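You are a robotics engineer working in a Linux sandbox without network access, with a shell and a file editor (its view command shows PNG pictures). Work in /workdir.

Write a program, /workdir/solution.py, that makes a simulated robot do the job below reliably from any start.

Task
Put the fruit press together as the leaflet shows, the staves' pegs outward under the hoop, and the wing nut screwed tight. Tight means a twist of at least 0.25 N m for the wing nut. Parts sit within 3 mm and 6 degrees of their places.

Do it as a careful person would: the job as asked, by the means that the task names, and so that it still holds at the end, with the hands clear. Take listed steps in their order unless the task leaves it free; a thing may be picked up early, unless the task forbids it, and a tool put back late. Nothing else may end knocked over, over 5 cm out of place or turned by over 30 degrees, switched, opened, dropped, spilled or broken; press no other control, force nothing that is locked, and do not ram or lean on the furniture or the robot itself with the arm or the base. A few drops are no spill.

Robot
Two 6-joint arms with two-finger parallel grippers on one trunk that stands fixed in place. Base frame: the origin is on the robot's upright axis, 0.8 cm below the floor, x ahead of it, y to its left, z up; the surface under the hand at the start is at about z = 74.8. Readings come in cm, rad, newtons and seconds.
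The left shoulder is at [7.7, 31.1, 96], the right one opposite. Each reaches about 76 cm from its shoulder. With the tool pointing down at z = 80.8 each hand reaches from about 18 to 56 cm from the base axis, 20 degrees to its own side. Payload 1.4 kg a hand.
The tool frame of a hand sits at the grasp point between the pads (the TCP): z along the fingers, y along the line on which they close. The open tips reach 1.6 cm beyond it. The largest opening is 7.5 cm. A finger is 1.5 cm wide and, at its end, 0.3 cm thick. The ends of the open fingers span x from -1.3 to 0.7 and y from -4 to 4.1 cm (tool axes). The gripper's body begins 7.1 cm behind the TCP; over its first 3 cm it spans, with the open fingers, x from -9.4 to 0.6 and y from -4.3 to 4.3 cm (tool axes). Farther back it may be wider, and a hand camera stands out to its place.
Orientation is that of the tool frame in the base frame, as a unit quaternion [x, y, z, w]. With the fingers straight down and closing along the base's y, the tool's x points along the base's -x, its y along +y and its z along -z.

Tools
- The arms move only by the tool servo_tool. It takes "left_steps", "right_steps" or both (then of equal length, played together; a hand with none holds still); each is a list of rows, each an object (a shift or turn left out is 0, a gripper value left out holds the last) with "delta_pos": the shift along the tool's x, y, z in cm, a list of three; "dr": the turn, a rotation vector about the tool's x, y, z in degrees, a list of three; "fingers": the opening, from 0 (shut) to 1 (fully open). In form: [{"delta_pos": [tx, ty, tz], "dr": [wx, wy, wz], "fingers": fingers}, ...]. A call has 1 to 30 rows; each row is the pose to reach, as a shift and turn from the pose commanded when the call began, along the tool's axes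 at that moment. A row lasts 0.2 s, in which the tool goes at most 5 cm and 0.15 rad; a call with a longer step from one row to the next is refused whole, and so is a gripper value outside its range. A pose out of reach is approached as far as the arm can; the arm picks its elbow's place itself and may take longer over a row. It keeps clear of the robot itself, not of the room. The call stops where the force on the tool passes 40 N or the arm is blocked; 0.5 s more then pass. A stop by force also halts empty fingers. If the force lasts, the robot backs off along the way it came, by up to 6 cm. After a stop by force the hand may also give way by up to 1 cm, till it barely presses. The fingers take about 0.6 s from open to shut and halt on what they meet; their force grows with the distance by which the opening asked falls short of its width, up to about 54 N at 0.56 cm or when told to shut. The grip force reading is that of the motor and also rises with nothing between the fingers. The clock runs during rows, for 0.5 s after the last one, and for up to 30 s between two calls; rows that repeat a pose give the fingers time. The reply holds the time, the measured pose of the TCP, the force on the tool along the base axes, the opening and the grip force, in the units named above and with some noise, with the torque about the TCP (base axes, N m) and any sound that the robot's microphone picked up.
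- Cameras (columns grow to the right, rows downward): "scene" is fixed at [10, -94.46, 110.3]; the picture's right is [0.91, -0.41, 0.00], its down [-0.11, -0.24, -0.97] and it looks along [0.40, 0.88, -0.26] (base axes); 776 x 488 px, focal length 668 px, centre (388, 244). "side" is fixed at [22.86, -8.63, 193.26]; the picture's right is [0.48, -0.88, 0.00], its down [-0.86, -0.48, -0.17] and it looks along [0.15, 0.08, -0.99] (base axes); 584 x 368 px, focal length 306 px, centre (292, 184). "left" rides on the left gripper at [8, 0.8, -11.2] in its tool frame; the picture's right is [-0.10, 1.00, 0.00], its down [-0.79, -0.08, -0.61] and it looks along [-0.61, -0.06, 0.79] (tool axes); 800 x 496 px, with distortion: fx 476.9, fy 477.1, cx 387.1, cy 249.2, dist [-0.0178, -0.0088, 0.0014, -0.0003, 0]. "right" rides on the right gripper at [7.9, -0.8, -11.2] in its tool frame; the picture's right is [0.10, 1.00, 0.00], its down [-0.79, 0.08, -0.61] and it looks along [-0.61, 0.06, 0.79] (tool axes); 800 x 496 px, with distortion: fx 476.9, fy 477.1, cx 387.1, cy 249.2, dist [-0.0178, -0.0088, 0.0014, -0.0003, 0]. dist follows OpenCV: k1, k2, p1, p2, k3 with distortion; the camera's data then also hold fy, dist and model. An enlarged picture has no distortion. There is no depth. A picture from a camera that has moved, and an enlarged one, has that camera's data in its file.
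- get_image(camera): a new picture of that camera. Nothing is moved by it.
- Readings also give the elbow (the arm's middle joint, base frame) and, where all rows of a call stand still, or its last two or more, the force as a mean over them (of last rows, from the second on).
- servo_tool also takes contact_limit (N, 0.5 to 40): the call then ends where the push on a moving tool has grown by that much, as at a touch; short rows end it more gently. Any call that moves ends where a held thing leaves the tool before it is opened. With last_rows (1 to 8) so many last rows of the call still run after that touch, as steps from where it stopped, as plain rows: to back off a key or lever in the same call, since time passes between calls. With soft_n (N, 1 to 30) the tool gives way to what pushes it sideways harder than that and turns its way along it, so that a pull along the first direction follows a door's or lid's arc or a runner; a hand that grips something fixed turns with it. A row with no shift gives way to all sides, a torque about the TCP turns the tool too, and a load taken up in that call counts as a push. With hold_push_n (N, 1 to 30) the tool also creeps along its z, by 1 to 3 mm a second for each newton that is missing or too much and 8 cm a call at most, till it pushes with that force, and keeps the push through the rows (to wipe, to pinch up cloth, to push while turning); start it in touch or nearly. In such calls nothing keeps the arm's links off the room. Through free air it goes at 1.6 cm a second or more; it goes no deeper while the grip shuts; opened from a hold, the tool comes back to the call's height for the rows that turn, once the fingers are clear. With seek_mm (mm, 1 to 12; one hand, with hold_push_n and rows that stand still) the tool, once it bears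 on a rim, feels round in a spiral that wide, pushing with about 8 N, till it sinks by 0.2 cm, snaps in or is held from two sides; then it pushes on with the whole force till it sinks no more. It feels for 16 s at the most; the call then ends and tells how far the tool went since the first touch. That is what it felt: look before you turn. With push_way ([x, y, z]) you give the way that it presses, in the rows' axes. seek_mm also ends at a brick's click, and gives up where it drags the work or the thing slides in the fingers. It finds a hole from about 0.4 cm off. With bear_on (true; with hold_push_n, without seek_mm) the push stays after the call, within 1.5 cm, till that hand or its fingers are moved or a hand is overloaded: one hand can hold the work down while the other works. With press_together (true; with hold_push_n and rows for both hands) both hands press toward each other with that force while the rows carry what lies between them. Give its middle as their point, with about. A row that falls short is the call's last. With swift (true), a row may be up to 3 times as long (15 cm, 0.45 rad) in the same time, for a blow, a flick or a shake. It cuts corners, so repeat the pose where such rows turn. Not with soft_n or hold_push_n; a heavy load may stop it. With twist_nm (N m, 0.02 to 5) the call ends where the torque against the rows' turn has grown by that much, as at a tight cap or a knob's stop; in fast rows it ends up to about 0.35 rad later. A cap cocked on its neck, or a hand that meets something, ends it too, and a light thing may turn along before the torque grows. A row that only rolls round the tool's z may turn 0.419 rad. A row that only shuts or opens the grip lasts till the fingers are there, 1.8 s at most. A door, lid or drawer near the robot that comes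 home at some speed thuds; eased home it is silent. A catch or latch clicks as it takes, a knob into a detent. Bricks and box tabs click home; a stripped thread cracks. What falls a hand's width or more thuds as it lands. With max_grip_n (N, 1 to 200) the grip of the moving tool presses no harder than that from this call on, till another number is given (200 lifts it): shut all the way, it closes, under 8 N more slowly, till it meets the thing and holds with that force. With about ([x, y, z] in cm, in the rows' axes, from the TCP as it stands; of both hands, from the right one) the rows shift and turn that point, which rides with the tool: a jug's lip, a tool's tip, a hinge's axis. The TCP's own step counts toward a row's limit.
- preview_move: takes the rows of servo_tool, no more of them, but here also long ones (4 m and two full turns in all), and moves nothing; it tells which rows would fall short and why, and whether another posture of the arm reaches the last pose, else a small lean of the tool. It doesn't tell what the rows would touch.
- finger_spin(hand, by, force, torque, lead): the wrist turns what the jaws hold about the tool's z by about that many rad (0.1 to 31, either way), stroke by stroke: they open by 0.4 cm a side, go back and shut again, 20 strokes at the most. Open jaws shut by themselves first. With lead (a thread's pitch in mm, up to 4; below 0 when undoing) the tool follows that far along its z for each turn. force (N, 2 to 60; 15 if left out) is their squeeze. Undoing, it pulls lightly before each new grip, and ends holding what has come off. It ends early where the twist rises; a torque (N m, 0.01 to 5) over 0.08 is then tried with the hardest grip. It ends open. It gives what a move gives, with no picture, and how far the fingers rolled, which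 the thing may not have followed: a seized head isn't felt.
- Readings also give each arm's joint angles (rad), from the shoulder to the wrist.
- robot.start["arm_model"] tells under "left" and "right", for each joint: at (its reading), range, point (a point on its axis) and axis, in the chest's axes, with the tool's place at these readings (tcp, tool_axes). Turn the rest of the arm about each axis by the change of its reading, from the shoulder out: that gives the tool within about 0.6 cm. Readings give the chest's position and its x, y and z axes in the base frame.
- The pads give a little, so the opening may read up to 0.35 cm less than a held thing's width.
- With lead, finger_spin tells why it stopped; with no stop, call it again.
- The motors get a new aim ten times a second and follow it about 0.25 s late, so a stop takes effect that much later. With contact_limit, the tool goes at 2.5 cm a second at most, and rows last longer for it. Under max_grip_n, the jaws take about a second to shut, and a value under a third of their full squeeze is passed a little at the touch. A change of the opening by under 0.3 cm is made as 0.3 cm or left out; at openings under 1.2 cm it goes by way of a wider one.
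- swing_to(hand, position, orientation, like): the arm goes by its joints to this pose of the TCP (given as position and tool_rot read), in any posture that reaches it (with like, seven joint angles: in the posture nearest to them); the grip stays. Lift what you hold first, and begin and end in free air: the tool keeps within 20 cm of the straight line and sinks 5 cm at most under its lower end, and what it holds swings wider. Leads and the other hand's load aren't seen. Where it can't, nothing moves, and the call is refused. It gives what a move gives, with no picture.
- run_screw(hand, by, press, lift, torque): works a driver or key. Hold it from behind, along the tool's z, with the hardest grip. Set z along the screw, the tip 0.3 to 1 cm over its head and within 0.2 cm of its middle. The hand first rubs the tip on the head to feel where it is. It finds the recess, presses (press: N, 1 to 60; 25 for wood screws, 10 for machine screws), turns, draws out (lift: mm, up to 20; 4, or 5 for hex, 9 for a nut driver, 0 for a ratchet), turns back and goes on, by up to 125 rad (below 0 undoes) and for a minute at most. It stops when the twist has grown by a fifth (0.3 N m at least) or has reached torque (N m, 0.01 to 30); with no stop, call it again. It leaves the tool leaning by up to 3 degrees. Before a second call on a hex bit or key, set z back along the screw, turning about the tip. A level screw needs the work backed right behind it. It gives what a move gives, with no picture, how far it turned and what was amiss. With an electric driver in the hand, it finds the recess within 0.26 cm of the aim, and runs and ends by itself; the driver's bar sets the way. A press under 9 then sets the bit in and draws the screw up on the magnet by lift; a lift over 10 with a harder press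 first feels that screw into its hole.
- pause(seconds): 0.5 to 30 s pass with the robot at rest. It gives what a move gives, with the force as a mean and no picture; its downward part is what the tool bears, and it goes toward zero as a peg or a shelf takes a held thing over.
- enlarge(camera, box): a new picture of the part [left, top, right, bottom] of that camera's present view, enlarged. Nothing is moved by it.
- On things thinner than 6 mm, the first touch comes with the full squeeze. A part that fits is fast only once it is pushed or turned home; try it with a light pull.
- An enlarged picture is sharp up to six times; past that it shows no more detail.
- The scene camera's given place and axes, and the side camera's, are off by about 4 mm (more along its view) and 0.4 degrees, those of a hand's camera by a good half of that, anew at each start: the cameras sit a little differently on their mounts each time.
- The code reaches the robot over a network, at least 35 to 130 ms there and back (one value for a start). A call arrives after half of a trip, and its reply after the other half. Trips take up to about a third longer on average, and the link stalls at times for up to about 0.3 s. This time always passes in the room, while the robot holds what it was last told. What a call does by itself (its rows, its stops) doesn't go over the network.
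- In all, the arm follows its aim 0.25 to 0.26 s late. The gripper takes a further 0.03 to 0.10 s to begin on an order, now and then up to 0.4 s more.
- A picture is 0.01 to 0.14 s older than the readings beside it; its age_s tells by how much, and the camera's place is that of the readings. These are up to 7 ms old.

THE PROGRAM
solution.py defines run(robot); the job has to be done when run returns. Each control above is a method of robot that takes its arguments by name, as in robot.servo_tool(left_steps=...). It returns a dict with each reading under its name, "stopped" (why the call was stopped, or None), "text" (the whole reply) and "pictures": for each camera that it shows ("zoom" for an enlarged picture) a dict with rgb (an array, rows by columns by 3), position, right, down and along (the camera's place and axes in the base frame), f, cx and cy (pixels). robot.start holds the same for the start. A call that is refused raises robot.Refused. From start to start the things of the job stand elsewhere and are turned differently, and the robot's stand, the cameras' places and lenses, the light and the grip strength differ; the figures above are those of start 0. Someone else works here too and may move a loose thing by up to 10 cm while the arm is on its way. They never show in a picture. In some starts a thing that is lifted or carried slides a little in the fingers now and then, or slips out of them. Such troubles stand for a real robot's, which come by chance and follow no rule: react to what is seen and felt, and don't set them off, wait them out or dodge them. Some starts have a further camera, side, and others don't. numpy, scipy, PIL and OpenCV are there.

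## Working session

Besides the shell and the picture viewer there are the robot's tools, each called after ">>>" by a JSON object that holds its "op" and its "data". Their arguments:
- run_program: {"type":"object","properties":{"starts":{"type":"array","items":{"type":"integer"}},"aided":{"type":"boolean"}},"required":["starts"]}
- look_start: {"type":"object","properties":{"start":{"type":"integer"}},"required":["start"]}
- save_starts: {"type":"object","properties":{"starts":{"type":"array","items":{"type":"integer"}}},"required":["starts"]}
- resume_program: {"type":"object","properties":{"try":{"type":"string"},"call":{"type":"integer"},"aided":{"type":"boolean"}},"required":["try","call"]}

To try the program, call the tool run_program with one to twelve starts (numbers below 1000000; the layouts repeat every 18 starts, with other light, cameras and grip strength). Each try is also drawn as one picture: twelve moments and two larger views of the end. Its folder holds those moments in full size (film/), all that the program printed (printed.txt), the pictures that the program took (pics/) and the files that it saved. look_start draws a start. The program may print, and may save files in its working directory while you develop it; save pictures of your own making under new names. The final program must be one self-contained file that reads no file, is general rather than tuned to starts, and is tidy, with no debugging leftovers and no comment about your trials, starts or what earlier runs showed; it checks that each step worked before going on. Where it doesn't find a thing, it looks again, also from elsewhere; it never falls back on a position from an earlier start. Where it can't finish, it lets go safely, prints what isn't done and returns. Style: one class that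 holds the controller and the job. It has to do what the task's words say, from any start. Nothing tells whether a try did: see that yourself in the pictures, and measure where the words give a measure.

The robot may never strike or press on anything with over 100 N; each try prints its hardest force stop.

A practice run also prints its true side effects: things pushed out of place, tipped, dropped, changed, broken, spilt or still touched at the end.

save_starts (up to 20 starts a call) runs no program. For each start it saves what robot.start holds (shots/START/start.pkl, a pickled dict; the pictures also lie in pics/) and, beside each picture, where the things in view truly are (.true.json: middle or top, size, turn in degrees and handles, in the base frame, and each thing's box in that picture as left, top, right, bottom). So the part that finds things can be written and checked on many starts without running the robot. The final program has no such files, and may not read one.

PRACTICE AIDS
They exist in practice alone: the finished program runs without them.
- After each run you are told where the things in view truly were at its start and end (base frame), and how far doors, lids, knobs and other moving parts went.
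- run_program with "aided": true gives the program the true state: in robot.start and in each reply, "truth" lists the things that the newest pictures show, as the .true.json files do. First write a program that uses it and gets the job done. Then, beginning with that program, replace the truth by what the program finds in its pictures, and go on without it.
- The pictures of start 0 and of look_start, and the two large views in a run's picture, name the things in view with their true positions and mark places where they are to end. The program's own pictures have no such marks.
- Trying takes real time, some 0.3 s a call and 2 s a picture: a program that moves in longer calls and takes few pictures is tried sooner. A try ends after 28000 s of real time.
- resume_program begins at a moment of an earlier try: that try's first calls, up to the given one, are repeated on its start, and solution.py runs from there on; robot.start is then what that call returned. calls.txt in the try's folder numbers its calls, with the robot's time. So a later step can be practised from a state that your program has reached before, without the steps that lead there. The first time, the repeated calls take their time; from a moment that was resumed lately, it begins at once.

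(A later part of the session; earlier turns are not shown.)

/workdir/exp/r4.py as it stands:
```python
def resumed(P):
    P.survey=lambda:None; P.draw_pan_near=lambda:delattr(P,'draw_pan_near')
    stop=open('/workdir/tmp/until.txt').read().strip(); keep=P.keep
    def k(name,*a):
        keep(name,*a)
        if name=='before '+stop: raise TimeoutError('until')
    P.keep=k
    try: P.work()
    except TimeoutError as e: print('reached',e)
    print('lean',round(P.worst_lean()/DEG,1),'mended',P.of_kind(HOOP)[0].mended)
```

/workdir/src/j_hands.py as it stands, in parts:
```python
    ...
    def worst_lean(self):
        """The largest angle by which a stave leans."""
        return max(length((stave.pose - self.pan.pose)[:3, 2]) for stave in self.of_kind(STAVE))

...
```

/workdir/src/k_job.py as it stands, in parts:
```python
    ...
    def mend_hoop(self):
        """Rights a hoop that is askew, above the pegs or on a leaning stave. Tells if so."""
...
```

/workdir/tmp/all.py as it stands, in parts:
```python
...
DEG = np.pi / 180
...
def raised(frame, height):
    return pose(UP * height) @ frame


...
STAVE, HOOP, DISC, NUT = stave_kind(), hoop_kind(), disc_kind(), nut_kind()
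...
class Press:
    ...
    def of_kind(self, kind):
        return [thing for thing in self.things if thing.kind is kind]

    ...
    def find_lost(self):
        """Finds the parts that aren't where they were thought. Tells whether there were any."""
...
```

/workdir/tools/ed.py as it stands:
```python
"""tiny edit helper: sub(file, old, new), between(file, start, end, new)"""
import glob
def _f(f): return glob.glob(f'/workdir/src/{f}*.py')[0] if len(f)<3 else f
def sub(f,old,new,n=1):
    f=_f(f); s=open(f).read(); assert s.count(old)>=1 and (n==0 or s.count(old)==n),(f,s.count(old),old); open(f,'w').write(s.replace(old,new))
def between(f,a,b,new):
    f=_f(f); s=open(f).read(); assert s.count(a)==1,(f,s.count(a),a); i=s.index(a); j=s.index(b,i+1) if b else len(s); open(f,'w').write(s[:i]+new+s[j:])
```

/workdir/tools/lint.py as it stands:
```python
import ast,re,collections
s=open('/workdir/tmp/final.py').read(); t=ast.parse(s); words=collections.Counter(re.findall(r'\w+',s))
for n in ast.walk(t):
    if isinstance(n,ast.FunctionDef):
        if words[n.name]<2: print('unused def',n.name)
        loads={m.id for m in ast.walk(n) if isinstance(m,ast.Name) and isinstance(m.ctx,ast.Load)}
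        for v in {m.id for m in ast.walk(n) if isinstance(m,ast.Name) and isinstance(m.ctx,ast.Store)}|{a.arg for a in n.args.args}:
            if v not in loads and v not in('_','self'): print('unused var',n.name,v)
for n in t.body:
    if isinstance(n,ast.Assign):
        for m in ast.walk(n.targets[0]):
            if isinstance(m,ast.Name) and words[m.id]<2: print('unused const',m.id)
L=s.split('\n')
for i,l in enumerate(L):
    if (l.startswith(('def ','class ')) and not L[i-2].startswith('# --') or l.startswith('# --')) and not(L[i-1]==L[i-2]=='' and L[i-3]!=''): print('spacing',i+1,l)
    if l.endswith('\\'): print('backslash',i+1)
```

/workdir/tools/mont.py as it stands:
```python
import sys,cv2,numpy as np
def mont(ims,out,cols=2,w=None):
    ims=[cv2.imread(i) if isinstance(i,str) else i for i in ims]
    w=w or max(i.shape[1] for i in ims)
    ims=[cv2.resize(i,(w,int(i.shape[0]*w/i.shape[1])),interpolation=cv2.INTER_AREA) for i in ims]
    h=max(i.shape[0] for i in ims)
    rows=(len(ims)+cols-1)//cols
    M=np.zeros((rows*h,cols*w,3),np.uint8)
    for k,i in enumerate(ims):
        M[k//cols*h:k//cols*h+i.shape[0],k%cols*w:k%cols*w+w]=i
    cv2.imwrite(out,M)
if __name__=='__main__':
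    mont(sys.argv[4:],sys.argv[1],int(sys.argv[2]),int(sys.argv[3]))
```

```bash
cd /workdir; cut -c1-170 runs/074_start287/log.txt | grep -E "centre|down|LEFT|mend|try" | head -40; diff -r src old/src_c14b; ls runs | tail -3; cat tmp/resume.txt
```

```text
[1081|654|16]   try 0 aim [0. 0.] hover [0.03 0.15 3.4 ] -> [ 0.03 -0.03  2.31  0.2  -0.09 -0.02] [-0.3, 0.7, 2.3]
[1084|655|16]   down 0 [-0.01  0.    0.09 -0.21 -0.38  0.07] [-0.4, 0.1, 3.4]
[1084|658|19]   centre [ 0.03 -0.01  0.06 -0.16 -0.34  0.12] [-0.4, 0.1, 3.4]
[1089|664|22]   LEFT hoop [ 0.01 -0.02  0.03  0.02 -0.15  0.22]
diff -r src/j_hands.py old/src_c14b/j_hands.py
324c324
<         for lift in (0.6, 0.7, 0.8, 0.9):
---
>         for _ in range(4):
334c334
<                 self.bring(arm, raised(part.pose, lift)[None], pace=0.3)
---
>                 self.bring(arm, raised(part.pose, 0.4)[None], pace=0.3)
diff -r src/k_job.py old/src_c14b/k_job.py
96,98c96
<         step, covered = self.offset(part, seat), self.in_pan(self.of_kind(DISC)[0])
<         straight = self.sits(part, seat) and (covered or abs(step[5]) < 4 * DEG)
<         if straight or length(step[:5]) > 0.3 or part.mended > 4:
---
>         if self.sits(part, seat) or length(self.offset(part, seat)[:5]) > 0.3 or part.mended > 4:
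072_start326
073_start311
074_start287
RESUME 067_start287 618
```

```bash
cd /workdir; cat > exp/r5.py <<'EOF'
def resumed(P):
    hoop=P.of_kind(HOOP)[0]; hoop.mended=0
    print('lean before',round(P.worst_lean()/DEG,1))
    for k in range(3):
        P.find_lost()
        if not P.mend_hoop(): break
        print('lean',round(P.worst_lean()/DEG,1),'mended',hoop.mended)
EOF
./res 072_start311 800 exp/r5.py; grep -c REFUS runs/072_start311/log.txt; sed -n 797,802p runs/072_start311/calls.txt; grep CHECKPOINT runs/072_start311/log.txt; grep CHECKPOINT runs/072_start326/log.txt
```

```text
2743 lines
0
797 1146.1 s servo_tool
798 1146.1 s get_image
799 1146.2 s enlarge
800 1146.3 s enlarge
801 1151.8 s servo_tool
802 1151.9 s get_image
[132|89|125] CHECKPOINT after survey 89
[326|172|148] CHECKPOINT after draw_pan_near 172
[326|172|148] CHECKPOINT before half plate 172
[436|244|173] CHECKPOINT before beech block 244
[527|331|215] CHECKPOINT before drilled block 331
[561|356|224] CHECKPOINT before stave 356
[945|612|310] CHECKPOINT before hoop 612
[1146|800|395] CHECKPOINT before disc 800
[1207|846|414] CHECKPOINT after build_up 846
[1574|1052|475] CHECKPOINT after screw_nut 1052
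[1578|1054|475] CHECKPOINT end 1054
[132|87|121] CHECKPOINT after survey 87
[225|123|132] CHECKPOINT after draw_pan_near 123
[225|123|132] CHECKPOINT before half plate 123
[325|185|154] CHECKPOINT before beech block 185
[471|304|201] CHECKPOINT before drilled block 304
[514|335|213] CHECKPOINT before stave 335
[952|615|308] CHECKPOINT before hoop 615
[1006|659|326] CHECKPOINT before disc 659
[1049|685|335] CHECKPOINT after build_up 685
[1508|952|409] CHECKPOINT after screw_nut 952
[1512|954|409] CHECKPOINT end 954
```

>>> {"op": "resume_program", "data": {"try": "072_start311", "call": 800}}

```text
start 311: the program ran to its end; ended at 1248 s after 103 calls; force stops 0; side effects: none; picture: runs/075_start311/film.png
truly, at the start (base frame, cm): press pan middle [47.2, -8.0, 80.9], turned -82.0 degrees; oak stave middle [29.2, 40.3, 78.4], turned -7.0 degrees; oak stave middle [30.3, 0.0, 78.4], turned -64.0 degrees; oak stave middle [28.2, 6.2, 78.4], turned -90.0 degrees; oak stave middle [23.3, 30.6, 78.4], turned 121.0 degrees; oak stave middle [51.8, 35.3, 78.4], turned 21.0 degrees; oak stave middle [24.3, 13.4, 78.4], turned 151.0 degrees; oak stave middle [53.8, 5.8, 78.4], turned 21.0 degrees; oak stave middle [31.4, -16.6, 78.4], turned -81.0 degrees; steel hoop middle [53.5, 20.4, 74.2], turned -95.0 degrees; half plate middle [37.5, -28.7, 75.2], turned 64.0 degrees; beech block middle [48.9, -37.5, 75.4], turned -25.0 degrees; half plate middle [33.9, -42.0, 75.2], turned 73.0 degrees; beech block middle [42.7, -53.7, 75.4], turned 27.0 degrees; drilled block middle [53.6, -24.2, 75.2], turned -6.0 degrees; iron disc middle [64.0, -25.9, 74.0], turned -103.0 degrees
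truly, at the end (base frame, cm): press pan middle [36.2, -7.6, 80.9], turned -67.0 degrees; oak stave middle [34.9, -1.3, 81.4], turned -157.0 degrees; oak stave middle [31.6, -9.5, 81.4], turned -66.0 degrees; oak stave middle [39.7, -1.3, 81.4], turned 158.0 degrees; oak stave middle [31.5, -4.8, 81.4], turned -113.0 degrees; oak stave middle [35.0, -12.9, 81.4], turned -22.0 degrees; oak stave middle [43.2, -9.5, 81.4], turned 68.0 degrees; oak stave middle [39.7, -12.7, 81.5], turned 23.0 degrees; oak stave middle [43.2, -4.7, 81.4], turned 113.0 degrees; steel hoop middle [37.3, -7.0, 84.4], turned -67.0 degrees; half plate middle [35.0, -8.1, 78.2], turned 113.0 degrees; beech block middle [36.5, -5.4, 79.8], turned -67.0 degrees; half plate middle [39.7, -6.2, 78.2], turned -67.0 degrees; beech block middle [38.1, -8.9, 79.8], turned 113.0 degrees; drilled block middle [37.2, -7.1, 83.6], turned 113.0 degrees; iron disc middle [64.0, -25.9, 74.0], turned -103.0 degrees
resumed [array([-0.01,  0.02,  0.  ]), array([-0.01,  0.  , -0.01])]
lean before 2.4
[1161|818|10]   centre lift 2.5
[1168|825|13]   centre lift 2.3
lean 2.4 mended 1
[1186|841|20]   centre lift 2.6
[1193|851|26]   centre lift 2.4
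[1200|858|29]   centre lift 2.4
lean 2.4 mended 2
[1226|882|39]   centre lift 2.5
[1230|887|42]   centre lift 2.3
[1237|894|45]   centre lift 2.2
lean 2.3 mended 3
[1248|903|48] END real 472 cpu 11
```

```bash
cd /workdir; cut -c1-170 runs/075_start311/log.txt | grep -v fits | sed -n 1,60p; ls runs/075_start311/dbg | head -50
```

```text
[1146|800|0]    route None 0.0 2.29 [2.3 2.4]
[1148|801|0]    follow right [ 0. -1.  4. -1.  2. -4.] [  6. -38.  26.  -6.  18. -11.] [-0.08 -0.06 -0.05]
[1148|802|1]   watch hoop 0.65 0.16
[1151|803|1]    follow right [-1.  9.  0. -1. -0.  0.] [  6.  28.  25. -29. -15. -10.] [-0.05 -0.04 -0.32]
[1151|803|1]    settle [-0.07 -0.05 -0.31] 0.5
[1153|804|1]    follow right [-2. -4.  5. -4.  0.  0.] [  6. -38.  22. -16.  -1. -12.] [-0.   -0.07  0.04]
[1153|804|1]    settle [-0.01 -0.07  0.04] 0.2
[1154|805|1]   gripped 1.35 1.4 50.1
[1154|808|4]   watch hoop 0.75 0.76
[1154|808|4]   centre [-0.11 -0.1   0.04  0.12 -0.15  0.26] [6.5, 1.3, -0.2]
[1154|808|4]    settle [-0.14  0.09  0.06] 0.3
[1156|809|4]    follow right [-0.  4. -5. 11. -0. -1.] [ -4.  26. -15.  14. -15. -12.] [-0.13 -0.04 -0.03]
[1156|809|4]    settle [-0.15 -0.05 -0.03] 0.6
[1158|810|4]    follow right [-1. -4.  1.  1. -2. -1.] [ -2. -37.  25. -28. -10.   0.] [-0.03 -0.02  0.12]
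[1158|810|4]    settle [-0.04 -0.02  0.11] 0.1
[1159|811|4]    follow right [ 4. -2.  6. -5.  1.  2.] [  7.  25.   1. -28.  17.  15.] [-0.1   0.12 -0.06]
[1159|814|7]   watch hoop 0.75 0.74
[1159|814|7]   centre [-0.1  -0.07  0.05  0.07 -0.18  0.23] [-2.4, -1.2, 0.5]
[1159|814|7]    settle [-0.1   0.1   0.07] 0.3
[1161|815|7]    follow right [ 0. -3. -0.  3.  1.  1.] [ -4.  26. -14. -17. -15.   3.] [-0.03 -0.01  0.11]
[1161|815|7]    settle [-0.04 -0.02  0.1 ] 0.1
[1161|818|10]   watch hoop 0.74 0.78
[1161|818|10]   centre [-0.09 -0.05  0.05  0.08 -0.2   0.27] [-6.9, -2.0, 0.4]
[1161|818|10]   centre lift 2.5
[1164|819|10]    follow right [-2.  7.  2. -2. -2. -3.] [ -4. -36. -14.  12. -15.   2.] [-0.06 -0.08 -0.28]
[1164|819|10]    settle [-0.14  0.02  0.59] 0.4
[1166|820|10]    follow right [ 0. -5.  6. -2. -1. -1.] [ -4.  26.  25. -27. -15.  15.] [-0.11  0.    0.03]
[1166|820|10]    settle [-0.12 -0.    0.03] 0.1
[1167|821|10]    follow right [ 0. -3.  2.  4. -1. -2.] [ -4.  27. -15.  10.  12.  15.] [-0.14 -0.03  0.07]
[1167|821|10]    settle [-0.15 -0.03  0.06] 0.2
[1168|822|10]    follow right [ 1. -2.  1. -3.  1. -1.] [ -4.  28. -15. -27.  17.  15.] [0.03 0.02 0.04]
[1168|825|13]   watch hoop 0.74 0.78
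[1168|825|13]   centre [-0.06 -0.01  0.06  0.03  0.02  0.16] [-7.6, -1.9, -0.4]
[1168|825|13]   centre lift 2.3
[1171|826|13]    follow right [-1.  5.  2. -1. -1. -1.] [ -4. -38. -15.  13.  16.  15.] [-0.07 -0.04 -0.19]
[1171|826|13]    settle [-0.1   0.03  0.76] 0.3
[1173|827|13]    follow right [ 2.  4. -8. 11.  0. -1.] [ -4.  28.  24. -26.  17.  15.] [-0.04  0.04  0.07]
[1173|827|13]    settle [-0.06  0.04  0.06] 0.4
[1177|830|13]    follow right [ 1. -1. -9.  3. -1. -1.] [ -0. -39. -15.  13.   0.   1.] [0.17 0.09 0.26]
[1177|833|16]   watch hoop 0.73 0.96
[1177|833|16] mended hoop [-0.09 -0.08  0.05] [-0.1  -0.06  0.05  0.01 -0.14  0.08] 2.4
[1177|833|16]    route None 0.0 2.39 [2.5 2.4]
[1180|834|16]    follow right [-0. -3.  1. -2.  3.  4.] [  6. -38.  25. -28.  17.  16.] [ 0.07 -0.04  0.06]
[1180|835|17]   watch hoop 0.65 0.15
[1183|836|17]    follow right [-2.  9.  2. -5.  2.  2.] [  6.  27.  25. -28. -15. -10.] [ 0.01 -0.1  -0.37]
[1183|836|17]    settle [-0.01 -0.1  -0.35] 0.4
[1184|837|17]    follow right [-2. -0. -4.  4. -2.  0.] [  6. -38.  -0.  12. -15. -12.] [ 0.06 -0.03  0.1 ]
[1184|837|17]    settle [ 0.04 -0.03  0.1 ] 0.2
[1186|838|17]   gripped 1.35 1.4 50.0
[1186|841|20]   watch hoop 0.75 0.75
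[1186|841|20]   centre [-0.1  -0.03  0.05 -0.04 -0.21  0.37] [4.6, 1.1, -0.1]
[1186|841|20]   centre lift 2.6
[1188|842|20]    follow right [-0. -4.  0.  2.  1.  0.] [  6. -38. -14.  12.  14. -12.] [-0.01 -0.03  0.11]
[1188|842|20]    settle [-0.05  0.1   0.79] 0.5
[1190|843|20]    follow right [-0.  1.  1. -2.  2.  0.] [ -4.  26.  25. -27. -15.   8.] [-0.01 -0.05 -0.09]
[1190|843|20]    settle [-0.02 -0.05 -0.08] 0.1
[1190|846|23]   watch hoop 0.73 0.77
[1190|846|23]   centre [-0.09 -0.08  0.05  0.   -0.22  0.29] [-0.8, -0.1, 1.9]
[1190|846|23]    settle [-0.11  0.09  0.08] 0.4
[1192|847|23]    follow right [ 2. -4.  2.  1.  1.  1.] [ -4.  25.   1. -27. -15.  11.] [-0.06  0.03  0.08]
001.jpg
002.jpg
003.jpg
004.jpg
005.jpg
006.jpg
007.jpg
008.jpg
009.jpg
010.jpg
011.jpg
012.jpg
013.jpg
014.jpg
015.jpg
016.jpg
017.jpg
018.jpg
019.jpg
020.jpg
021.jpg
022.jpg
023.jpg
024.jpg
025.jpg
026.jpg
027.jpg
028.jpg
029.jpg
030.jpg
031.jpg
032.jpg
033.jpg
034.jpg
035.jpg
036.jpg
037.jpg
038.jpg
039.jpg
040.jpg
041.jpg
042.jpg
043.jpg
044.jpg
045.jpg
046.jpg
047.jpg
048.jpg
```

```bash
cd /workdir; ls runs/075_start311/pics | tail -8; ls runs/075_start311/film; cat src/c_parts.py | sed -n 1,168p
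```

```text
951_zoom.json
951_zoom.png
958_right.json
958_right.png
959_zoom.json
959_zoom.png
960_zoom.json
960_zoom.png
00_945s.png
01_996s.png
02_996s.png
03_1050s.png
04_1050s.png
05_1105s.png
06_1105s.png
07_1164s.png
08_1164s.png
09_1226s.png
10_1226s.png
11_1248s.png
# ---------------------------------------------------------------- the things on the table

def both(size):
    return -size, size


def rectangle(x, y, z):
    return [(x, y, z), (-x, y, z), (-x, -y, z), (x, -y, z)]


def rest_poses(shape, twins):
    """The ways in which a shape can lie on the table, upright first; its origin is its middle."""
    planes, rests = ConvexHull(shape.corners).equations, []
    for plane in sorted(planes, key=lambda plane: (plane[2] > -0.9999, -plane[3])):
        up, height = -plane[:3], -plane[3]
        rest = raised(inverse(facing((0, 0, 0), up, Y if abs(up[1]) < 0.7 else X)), height)
        sole = apply(inverse(rest), [(0.08 * height + 0.05) * level(angle) for angle in circle(8)])
        steady = (sole @ planes[:, :3].T + planes[:, 3]).max() < 1e-6
        if steady and all(old[2, :3] @ twin[:3, :3] @ up < 0.97 for old in rests for twin in twins):
            rests.append(rest)
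    return rests


def grips_for(pinches, twins):
    """All ways to hold a part: the tool's pose in its axes, the jaws' gap and a cost."""
    jaws = {}
    for (point, axis, gap, cost), twin, sign in itertools.product(pinches, twins, (-1, 1)):
        frame = twin @ facing(point, X if axis is UP else -UP, sign * axis)
        jaws[tuple(frame[:3, 1::2].round(3).flat)] = frame, gap, cost
    slants = [turn(angle, Y) @ pose(-PAD) for angle in circle(36)]
    tools = np.array([frame @ slant for frame, _, _ in jaws.values() for slant in slants])
    gaps, costs = (np.repeat([jaw[k] for jaw in jaws.values()], len(slants)) for k in (1, 2))
    return SimpleNamespace(tools=tools, gaps=gaps, costs=costs)


def make_kind(name, stuff, solids, blocks, pinches=(), twins=(), mass=0.0, spacing=0.25, tilts=()):
    """A kind of thing.

    A pinch is a point, the way that the jaws close, their gap and a cost. Twins are the turns that
    leave it the same. From the tilts (degrees and axis), it tips back upright by itself.
    """
    shape, twins = make_shape(solids, spacing), np.array([np.eye(4), *twins])
    tilts = [turn(sign * angle * DEG, axis) for angle, axis in tilts for sign in (-1, 1)]
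    some = spread_out(shape.points, 3 * spacing)
    return SimpleNamespace(
        name=name, stuff=stuff, shape=shape, blocks=blocks, twins=twins, mass=mass, riders=(),
        grips=grips_for(pinches, twins[:4]),
        leanings=[raised(tilt, -apply(tilt, shape.corners)[:, 2].min()) for tilt in tilts],
        rests=rest_poses(shape, twins) if mass else [np.eye(4)], size=length(shape.corners).max(),
        outline=shape.points[some], outward=unit(shape.sides[some].sum(1)))


PAD = np.array([-0.35, 0, 0.75])
FLIPS = [turn(np.pi, axis) for axis in (X, Y, UP)]
FLOOR, SLOT_TOP, SPINDLE_TOP, PITCH = 3.0, 4.4, 15.0, 0.175
PLATE_MIDDLE = np.array([0, 2.3, 0.95])


def pan_kind():
    solids = [lathe([(9.36, 2.52), (9.6, 4.16), (9.22, 4.16), (9.1, FLOOR)], 64, RED),
              lathe([(0.6, FLOOR), (0.6, 14.82), (0.48, 14.94)], 16, STEEL),
              box(both(4.56), both(0.1), (FLOOR, 3.94), RED),
              box(both(1.65), (-12.15, -9.3), (2.52, 2.88), RED)]
    solids += [box((k * 1.36, k * 1.65), (-12.15, -9.3), (2.88, 3.91), RED) for k in (-1, 1)]
    corner = [(4.98, 1.92), (6.69, 1.92), (6.69, 2.77), (6.09, 3.37), (4.88, 2.16)]
    socket = [box(xs, both(1.92), (FLOOR, 4.35), MIRROR, STEEL)
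              for xs in ((4.98, 5.31), (6.36, 6.69))]
    socket.append(prism(corner, FLOOR, 4.35, MIRROR, STEEL))
    solids += [placed(turn(angle), solid) for angle in circle(8) for solid in socket]
    blocks = [column(9.6, (0, FLOOR)), column(9.6, (0, 4.2), 0.4), column(7, (0, SLOT_TOP), 2),
              column(0.6, (0, SPINDLE_TOP)), block(both(1.65), (-12.2, -9.4), (2.5, 4))]
    pinches = [(5.5 * UP, level(angle), 1.2, 0) for angle in circle(24)[:12]]
    return make_kind("pan", RED, solids, blocks, pinches, spacing=0.4)


def plate_kind():
    outline = [4.87 * level(angle)[:2] for angle in np.linspace(0.051, np.pi - 0.051, 24)]
    outline += [(-0.74, 0.25), (-0.74, 0.73), (0.74, 0.73), (0.74, 0.25)]
    handle = both(0.67), (1.36, 4.24), (1.37, 3.54)
    solids = [prism(outline, 0.03, 1.37, DARKWOOD), box(*handle, DARKWOOD)]
    blocks = [block(both(x), (0.25, y), (0, 1.4)) for x, y in ((4.8, 2.2), (4, 3.7), (2.6, 4.8))]
    blocks = np.array(blocks + [block(*handle)]) - np.r_[PLATE_MIDDLE, np.zeros(5)]
    pinches = [((0, 0.7, 2), X, 1.4, 0), ((0, 1.4, 2), X, 1.4, 0.3), ((0, 0.5, 2), Y, 2.9, 1)]
    pinches += [((0, 1.4, 2.4), X, 1.4, 6)] + [((x, 0.2, -0.2), Y, 4.5, 6) for x in both(1.5)]
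    return make_kind("half plate", DARKWOOD, [placed(pose(-PLATE_MIDDLE), s) for s in solids],
                     blocks, pinches, mass=0.04, tilts=[(40, X), (50, Y)])


def beech_kind():
    pinches = [((0, 2.3, 1.3), X, 2.2, 0), ((0, 0, 1.3), X, 2.2, 0), ((0, 0, 1.1), Y, 7, 4),
               ((0.3, 0, 0), UP, 4, 0), ((0.3, 2.3, 0), UP, 4, 0.5)]
    return make_kind("beech block", BEECH, [box(both(1.07), both(3.46), both(1.94), BEECH)],
                     [block(both(1.1), both(3.5), both(2))], pinches, FLIPS, 0.045)


def drilled_kind():
    half = [0.68 * level(angle)[:2] for angle in np.linspace(np.pi / 2, -np.pi / 2, 11)]
    half += [(0, -1.68), (3.97, -1.68), (3.97, 1.68), (0, 1.68)]
    solids = [placed(turn(angle), prism(half, -1.75, 1.75, BEECH)) for angle in circle(2)]
    pinches = [((0, 0, 0.6), Y, 3.4, 0), ((2.8, 0, 0.6), Y, 3.4, 1), ((1.8, 0.5, 0), UP, 3.6, 0)]
    return make_kind("drilled block", BEECH, solids, [block(both(4), both(1.7), both(1.8))],
                     pinches, FLIPS, 0.065)


def stave_kind():
    solids = [loft([rectangle(1.89, 0.5, -4.96), rectangle(1.89, 0.5, 4.37),
                    rectangle(1.65, 0.29, 4.92)], OAK),
              placed(pose((0, 0, 1.73), rot(X * np.pi / 2)),
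                     lathe([(0.33, 0.5), (0.33, 1.32)], 12, PEG))]
    blocks = [block(both(1.9), both(0.5), both(5)), block(both(0.33), (-1.35, 0), (1.4, 2.1))]
    pinches = [((0, 0, 3.5), Y, 1, 0), ((0, 0, 3.5), X, 3.8, 1.5), ((0, 0, 0), X, 3.8, 1.5)]
    pinches += [((0, y, 1), X, 3.8, 2) for y in both(0.7)]
    return make_kind("stave", OAK, solids, blocks, pinches, mass=0.03)


def hoop_kind():
    lugs = [((k * 6.9, k * 9.57), both(0.68), both(0.76)) for k in (-1, 1)]
    solids = [lathe([(6.68, -0.78), (7.04, -0.78), (7.04, 0.78), (6.68, 0.78)], 64, BAND, True)]
    solids += [box(*lug, BAND, STEEL) for lug in lugs]
    blocks = [column(7.04, both(0.8), 0.36)] + [block(*lug) for lug in lugs]
    pinches = [((8.4, 0, z), Y, 1.4, 2 * z) for z in (0.25, 0.6)]
    return make_kind("hoop", BAND, solids, blocks, pinches, FLIPS, 0.2, 0.35)


def disc_kind():
    profile = [(0.64, -0.56), (2.69, -0.56), (2.69, 0.45), (2.59, 0.55), (0.64, 0.55)]
    twins = [turn(angle) @ flip for angle in circle(24) for flip in (np.eye(4), FLIPS[0])]
    return make_kind("disc", BLACK, [lathe(profile, 36, BLACK, True)], [column(2.7, both(0.6))],
                     [((0, 0, z), Y, 5.4, z) for z in (0.45, 0.75)], twins[1:], 0.19, 0.2)


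def nut_kind():
    wing = loft([[(x, -y, low), (x, y, low), (x, y, low + 1.5), (x, -y, low + 1.5)]
                 for x, y, low in ((1.2, 0.59, -0.9), (4.37, 0.43, -0.11))], GLOSS)
    profile = [(0.63, -1.47), (1.41, -1.47), (1.41, 0.7), (1.3, 0.86), (0.63, 0.86)]
    hub = lathe(profile, 24, GLOSS, True)
    blocks = [column(1.4, (-1.5, 0.9)), block(both(4.4), both(0.55), (-0.9, 1.4))]
    pinches = [(-0.1 * UP, level(flat * DEG), 2.8, cost)
               for flat, cost in ((67.5, 0), (112.5, 0.8))]
    pinches.append(((0, 0.8, -0.3), UP, 2.3, 2))
    return make_kind("wing nut", RED, [hub, wing, placed(FLIPS[2], wing)], blocks,
                     pinches, FLIPS[2:], 0.12, 0.2, [(30, X)])


def rack_kind():
    ys, zs = [-5.49, -4.09, -2.91, 2.91, 4.09, 5.49], (0, 1.32)
    xs = [-13] + [6.2 * k + x for k in (-1.5, -0.5, 0.5, 1.5) for x in both(1.98)] + [13]
    solids = [box(both(13), ys[i:i + 2], zs, BEECH) for i in (0, 2, 4)]
    solids += [box(xs[j:j + 2], ys[i:i + 2], zs, BEECH) for i in (1, 3) for j in range(0, 10, 2)]
    solids.append(box(both(12), both(4.5), (0, 0.4), BEECH))
    return make_kind("rack", BEECH, solids, [block(both(13), both(5.5), (0, 1.4))], spacing=0.6)


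def leaflet_kind():
    """The leaflet's board, with its origin in the middle of its lower edge."""
    board = both(21), (0, 30), (-0.4, 0)
    stand = block(*board[:2], (-20, 0))
    kind = make_kind("leaflet", PAPER, [box(*board, PAPER)], [stand], spacing=1)
    kind.rests = [raised(turn(60 * DEG, X), 0.4)]
    return kind


PAN, PLATE, BLOCK, DRILLED = pan_kind(), plate_kind(), beech_kind(), drilled_kind()
STAVE, HOOP, DISC, NUT = stave_kind(), hoop_kind(), disc_kind(), nut_kind()
RACK, LEAFLET = rack_kind(), leaflet_kind()
ON_THE_TABLE = [PAN, RACK, LEAFLET, DRILLED, HOOP, DISC, NUT] + [PLATE, BLOCK] * 2 + [STAVE] * 8
```

```bash
cd /workdir; cat tmp/u3.py; sed -n 175,350p src/e_arm.py
```

```text
from dev import *
import re
f=sys.argv[1]; log=open(f'runs/{f}/log.txt').read()
cps=[(m[1],int(m[2])) for m in re.finditer(r'CHECKPOINT (.*) (\d+)',log)]
i=[c[0] for c in cps].index('before hoop')
P=replay(f,cps[i][1]); VERB[0]=0
def lean():
    L={}
    for t in P.of_kind(STAVE):
        k=int(np.argmin([length(P.offset(t,s)[:3]) for s in STAVE_SEATS])); L[k]=difference(inverse(P.pan.pose@STAVE_SEATS[k].local)@t.pose,np.eye(4))[1]
    return np.round([L.get(k,9) for k in range(8)],2)
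def note(*a,level=1):
    s=' '.join(map(str,a))
    if re.match(r' *(try|down|centre|LEFT|mended|plan)',s): print(s[:130],'|',lean())
P.note=note
def keep(n,*a):
    if n=='before disc': raise SystemExit
P.keep=keep
P.build_up()
        poses += [nudged(start, step * (k + 1) / count) for k in range(count)]
    return np.array(poses)


def row_counts(tools):
    """How many rows the tool needs from each pose to the next."""
    distance, angle = apart(tools[..., 1:, :, :], tools[..., :-1, :, :])
    return np.maximum(distance / 4.5, angle / 0.14)


def part_way(chain, path, shares):
    """The postures of a path at which the tool has done these shares of its way."""
    gone = np.r_[0, np.cumsum(row_counts(forward(chain, path)) + 1e-9)]
    return along(path, np.interp(shares * gone[-1], gone, np.arange(len(gone))))


def paced(chain, commands, pace, rest):
    """Rows along commands that speed up to pace, slow down and then rest."""
    speeds, rows = [1], row_counts(forward(chain, commands)).sum()
    while pace * sum(speeds) < rows or len(speeds) < 2:
        ramp = np.arange(1, len(speeds) + 2)
        speeds = np.minimum(np.minimum(ramp / 1.5, (ramp[::-1] - 0.5) / 3), 1)
    return part_way(chain, commands, np.r_[np.cumsum(speeds) / sum(speeds), np.ones(rest)])


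# ---------------------------------------------------------------- the job

TABLE_HEIGHT = 74.3
FRICTION = np.array([0.009, 0.023, 0.015, 0.020, 0.009, 0.014])
STIFFNESS = np.array([80, 80, 80, 10, 10, 10])
PLAY = np.array([1, 1.5, 2, 3, 3, 3]) * 1e-3
FOUND, SURE = 0.5, 0.62
HOVER = 4.5
FIRST_SPACE = np.array([(-99, -60, 10), (45, 60, 199)])
CARRY_COST = 4
SHIFT = np.array([0.3, 0.3, 0.03, 0.005, 0.005, 0.05])
SLIDE = np.array([0.2, 0.02, 0.2, 0.003, 0.05, 0.003])
DROP = np.array([0.15, 0.15, 0.2, 0.03, 0.03, 0.03])
LEAN = np.array([0, 0, 0, 0.025, 0.025, 0])
KNOCK = np.array([0.3, 0.3, 0.2, 0.05, 0.05, 0.2])
MOUNT = np.array([0.6, 0.6, 0.6, 0.008, 0.008, 0.008])


def seats_for(kind, frames, depth, entry=(0, 0, 0), drop=0.55, berth=0.0):
    """Places in the pan.

    A part comes from entry's side, keeps a berth (along its x) from the seat's rim, sinks by depth
    and may end by a drop.
    """
    return [SimpleNamespace(kind=kind, local=frame, depth=depth, entry=entry, drop=drop,
                            berth=berth * frame[:3, 0]) for frame in frames]


def round_spindle(count, position):
    return [turn(angle) @ pose(position) for angle in circle(count)]


DRILLED_SEATS = seats_for(DRILLED, [pose(10.2 * UP)], 6.6)
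STAVE_SEATS = seats_for(STAVE, round_spindle(8, (0, -5.84, 8)), 1.4, (0, -2.5, 1))
HOOP_SEATS = seats_for(HOOP, [pose(10.88 * UP)], 2.9, drop=1.9)
LEAFLET_STEPS = [
    seats_for(PLATE, round_spindle(2, PLATE_MIDDLE + FLOOR * UP), 1.4, (0, 2.5, 1)),
    seats_for(BLOCK, round_spindle(2, (1.9, 0, 6.4)), 2.2, (2, 0, 1), berth=0.3),
    DRILLED_SEATS,
    STAVE_SEATS,
    HOOP_SEATS,
    seats_for(DISC, round_spindle(12, 12.6 * UP), 3.0)]
NUT_SEATS = seats_for(NUT, round_spindle(12, 15.75 * UP), 0.75, drop=0.3)
NUT_HOME, FIRST_STROKE, NUT_TWIST = 14.7, 0.8, 0.6


def over(frame, entry=(0, 0, 0), height=HOVER):
    """A site: the way down to a pose, which may be entered from beside (in the part's axes)."""
    return np.array([raised(frame, height) @ pose(entry), raised(frame, height), frame])


def drawn_back(tools, distance):
    """Tool poses on the steepest way up that the open jaws have, past the part between them."""
    way = UP - tools[..., :3, 1] * tools[..., 2:3, 1] - 0.001 * tools[..., :3, 2]
    result = tools.copy()
    result[..., :3, 3] += distance * unit(way)
    return result


def upright(thing):
    return (thing.pose @ thing.kind.twins)[:, 2, 2].max() > 0.95


def sliding(shift):
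    return np.array([pose(part * shift) for part in np.linspace(0, 1, 7)[1:]])


def end_grips(thing, toward):
    """Ways to pinch a part's top at the end that points toward the arm, unless that is a wedge."""
    frame = inverse(thing.pose) @ turn(heading(-toward))
    points = apply(inverse(frame), thing.kind.shape.points)
    ahead, aside, height = points[points[:, 2] > points[:, 2].max() - 1].T
    tools, gaps, costs = [], [], []
    slants = np.arange(0.3, 1.3, 0.02)
    for depth, slant, roll in itertools.product((1.5, 2.2, 3), slants, (0, -0.4, 0.4)):
        wide, narrow = (aside[ahead < ahead.min() + depth - less] for less in (0, 0.7))
        pad = ahead.min() + depth - 0.7, wide.min() + np.ptp(wide) / 2, height.max() - 0.25
        tools.append(frame @ pose(pad) @ turn(np.pi - slant, Y) @ turn(roll) @ pose(-PAD))
        gaps.append(np.ptp(wide))
        costs.append(6 * abs(roll) + 3 - depth if gaps[-1] < min(np.ptp(narrow) + 1, 6) else np.inf)
    return SimpleNamespace(tools=np.array(tools), gaps=np.array(gaps), costs=np.array(costs))


def swivels(thing):
    """Pushes of a fingertip that turn a long part by one of its ends."""
    middle = thing.pose[:3, 3] * (1, 1, 0)
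    outline = apply(thing.pose, thing.kind.outline) - middle
    main = np.linalg.svd(outline * (1, 1, 0))[2][0]
    for axis, angle in itertools.product((main, -main), (0.7, -0.7, 1, -1, 1.3, -1.3)):
        half, way = (outline @ axis).max(), np.cross(UP, axis) * np.sign(angle)
        end, pivot = outline[outline @ axis > half - 1.6], pose(middle - 0.5 * half * axis)
        touch = middle + (half - 0.9) * axis + ((end @ way).min() - 0.2) * way
        touch[2] = max(0.8 * end[:, 2].mean(), 0.55)
        moves = pivot @ [turn(part) for part in np.linspace(0, angle, 7)[1:]] @ inverse(pivot)
        tips = [touch - 1.8 * way, touch, *moved(moves, touch)]
        yield SimpleNamespace(tips=tips + [tips[-1] - 1.5 * unit(tips[-1] - tips[-2])],
                              moves=moves, force=np.zeros(3))


def pulls(thing, toward):
    """Pushes of a fingertip that draw a part along: inside the hoop, or on a top too low to tip."""
    outline, heights = apply(thing.pose, thing.kind.outline), np.arange(0, 11, 0.1)
    for distance, swerve, aside in itertools.product((9, 6, 3), circle(16), (0, -2.6, 2.6)):
        way, touch, press = rot(swerve * UP) @ toward, apply(thing.pose, aside * X) * (1, 1, 0), 6
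        plumb = apply(inverse(thing.pose), touch + np.outer(heights, UP))
        depths = -distance_to(thing.kind.blocks, plumb)
        touch[2] = heights[depths > 0].max(initial=0)
        if thing.kind is HOOP and not aside:
            touch, press = touch + 5.2 * way + 0.55 * UP, 0
        elif depths.max() < 0.35 or ((outline - touch) @ way).max() < 1.2 * touch[2]:
            continue
        tips = [touch + 1.5 * UP, touch, *moved(sliding(distance * way), touch)]
        yield SimpleNamespace(tips=tips + [tips[-1] + 1.5 * UP], moves=sliding(distance * way),
                              force=0.4 * press * way - press * UP)


def pressing(hoop):
    """The push of a fingertip on the hoop's higher lug."""
    touch = apply(hoop.pose, 8.2 * np.sign(hoop.pose[2, 0]) * X) + 0.8 * UP
    return SimpleNamespace(tips=[touch + height * UP for height in (2.5, 0.4, -0.2, 2.5)],
                           moves=[np.eye(4)], force=-4 * UP)


def cheapest_chain(costs, starts, goals):
    """The cheapest carries, as (site, grip) for each taking and putting, with their total cost.

    costs is by site and grip; the first sites are the starts and the next ones the goals.
    """
    totals, layers, best = np.where(np.arange(len(costs)) < starts, 0, np.inf), [], (np.inf, [])
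    for _ in range(4):
        taking = totals[:, None] + costs
        putting = taking.min(0) + costs + CARRY_COST
        layers.append((taking.argmin(0), putting.argmin(1)))
        totals = putting.min(1)
        site, steps = starts + totals[starts:starts + goals].argmin(), []
        if totals[site] < best[0]:
            best = totals[site], steps
            for sources, grips in reversed(layers):
                steps[:0] = [(sources[grips[site]], grips[site]), (site, grips[site])]
                site = steps[0][0]
    return best


class Stuck(Exception):
    """The job can't go on."""


def among(thing, things):
    return any(thing is other for other in things)
```

```bash
cd /workdir; python3 tools/mont.py tmp/m.jpg 2 800 runs/075_start311/pics/958_right.png runs/075_start311/pics/959_zoom.png runs/075_start311/pics/960_zoom.png runs/075_start311/dbg/047.jpg
```

```text
(no output)
```

View /workdir/tmp/m.jpg

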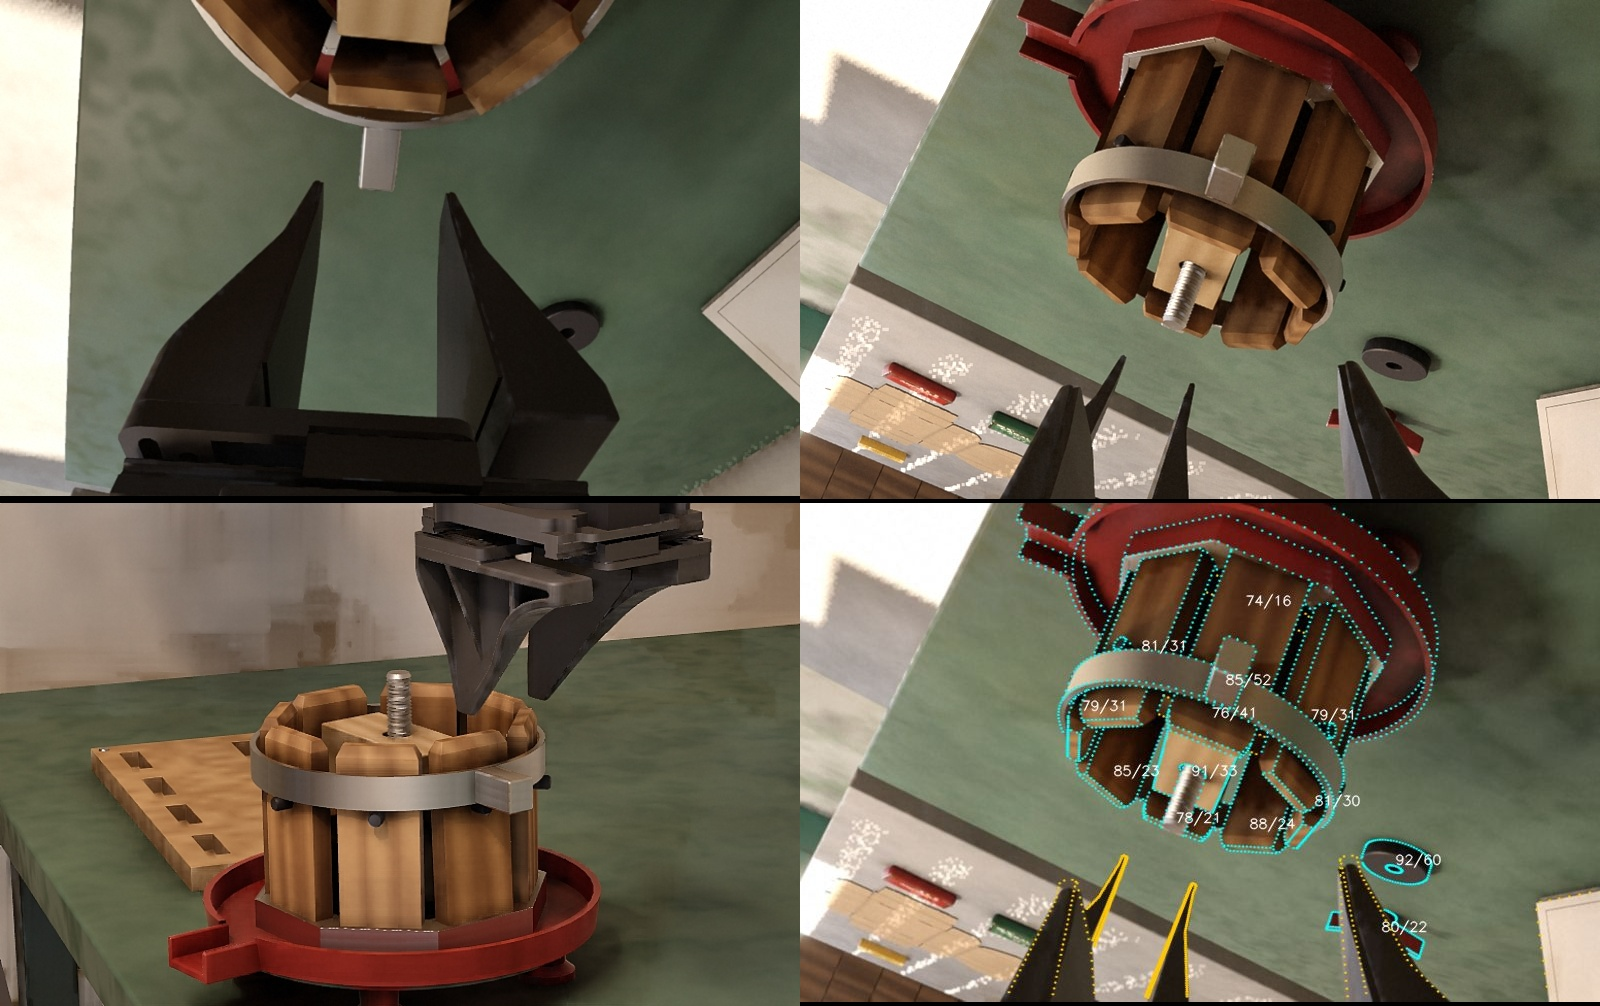

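```bash
cd /workdir; cat > tmp/e.py <<'EOF'
from ed import *
sub('j', 'for lift in (0.6, 0.7, 0.8, 0.9):', 'for _ in range(4):')
sub('j', 'raised(part.pose, lift)[None]', 'raised(part.pose, 0.5)[None]')
EOF
./py tmp/e.py; ./res 072_start326 615 exp/r4.py; grep -c -i refus runs/072_start326/log.txt; sed -n 613,617p runs/072_start326/calls.txt
```

```text
2746 lines
0
613 952.6 s get_image
614 952.7 s enlarge
615 952.8 s enlarge
616 957.5 s servo_tool
617 957.5 s get_image
```

>>> {"op": "resume_program", "data": {"try": "072_start326", "call": 615}}

```text
start 326: the program ran to its end; ended at 1044 s after 63 calls; force stops 0; side effects: none; picture: runs/076_start326/film.png
truly, at the start (base frame, cm): press pan middle [44.9, -10.8, 81.7], turned -92.0 degrees; oak stave middle [47.5, 6.6, 79.2], turned -147.0 degrees; oak stave middle [26.2, 30.8, 79.2], turned -123.0 degrees; oak stave middle [33.7, 38.2, 79.2], turned 146.0 degrees; oak stave middle [29.9, -9.2, 79.2], turned 25.0 degrees; oak stave middle [28.0, 20.0, 79.2], turned 51.0 degrees; oak stave middle [46.7, 36.9, 79.2], turned -79.0 degrees; oak stave middle [29.7, 2.3, 79.2], turned -152.0 degrees; oak stave middle [58.0, 9.1, 79.2], turned 26.0 degrees; steel hoop middle [57.5, 24.2, 75.0], turned -86.0 degrees; half plate middle [29.9, -40.8, 76.0], turned -22.0 degrees; beech block middle [52.6, -46.6, 76.2], turned 84.0 degrees; half plate middle [30.1, -55.2, 76.0], turned 106.0 degrees; beech block middle [59.7, -18.3, 76.2], turned -23.0 degrees; drilled block middle [41.2, -54.6, 76.0], turned -34.0 degrees; iron disc middle [43.4, -30.4, 74.8], turned 128.0 degrees
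truly, at the end (base frame, cm): press pan middle [38.6, -9.1, 81.7], turned -94.0 degrees; oak stave middle [40.3, -2.9, 82.2], turned 176.0 degrees; oak stave middle [39.5, -15.5, 82.2], turned -4.0 degrees; oak stave middle [33.7, -8.8, 82.2], turned -94.0 degrees; oak stave middle [46.2, -9.6, 82.2], turned 86.0 degrees; oak stave middle [44.0, -13.9, 82.2], turned 42.0 degrees; oak stave middle [35.8, -4.5, 82.2], turned -139.0 degrees; oak stave middle [44.7, -5.1, 82.2], turned 131.0 degrees; oak stave middle [35.3, -13.3, 82.2], turned -48.0 degrees; steel hoop middle [39.9, -9.1, 85.2], turned -93.0 degrees; half plate middle [37.5, -8.9, 79.0], turned 86.0 degrees; beech block middle [40.1, -7.3, 80.6], turned 85.0 degrees; half plate middle [42.6, -9.4, 79.0], turned -94.0 degrees; beech block middle [39.8, -11.0, 80.6], turned -95.0 degrees; drilled block middle [40.0, -9.1, 84.4], turned 87.0 degrees; iron disc middle [43.4, -30.4, 74.8], turned 128.0 degrees
resumed [array([-0.01,  0.02,  0.02]), array([ 0.  , -0.01,  0.01])]
[952|615|0] mend block [-0.11 -0.09 -0.02  0.25  0.12 -4.23]
reached until
lean 0.7 mended 1
[1044|678|28] END real 780 cpu 7
```

```bash
cd /workdir; cp -r src old/src_c15a; ./res; ./build final; cp solution.py tmp/final.py; python3 tools/lint.py; grep -n -E "DEV|self\.note|self\.keep|pickle|open\(|truth" solution.py; wc -l solution.py; sed -n 1,40p solution.py
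```

```text
2736 lines
2603 lines
unused def __init__
2603 solution.py
"""Assembles the fruit press as its leaflet shows.

Lengths are in cm and angles in rad. Poses are 4 x 4 matrices in the base frame, lifted so that
the table top is at z = 0. The parts are known by their shapes, whose edges are fitted to the
pictures; one Kalman filter keeps track of the parts, the cameras and the errors of the arms.
"""
import itertools
from types import SimpleNamespace

import cv2
import numpy as np
from scipy import ndimage
from scipy.spatial import ConvexHull
from scipy.spatial.transform import Rotation

X, Y, UP = np.eye(3)
DEG = np.pi / 180


# ---------------------------------------------------------------- poses

def length(vectors):
    return np.sqrt(np.einsum("...i,...i", vectors, vectors))


def unit(vectors):
    vectors = np.asarray(vectors, float)
    return vectors / (length(vectors)[..., None] + 1e-12)


def crossing(vector):
    """The matrix that takes the cross product with a vector."""
    x, y, z = vector
    return np.array([[0, -z, y], [z, 0, -x], [-y, x, 0]])


def rot(vector):
    return cv2.Rodrigues(np.array(vector, float))[0]
```

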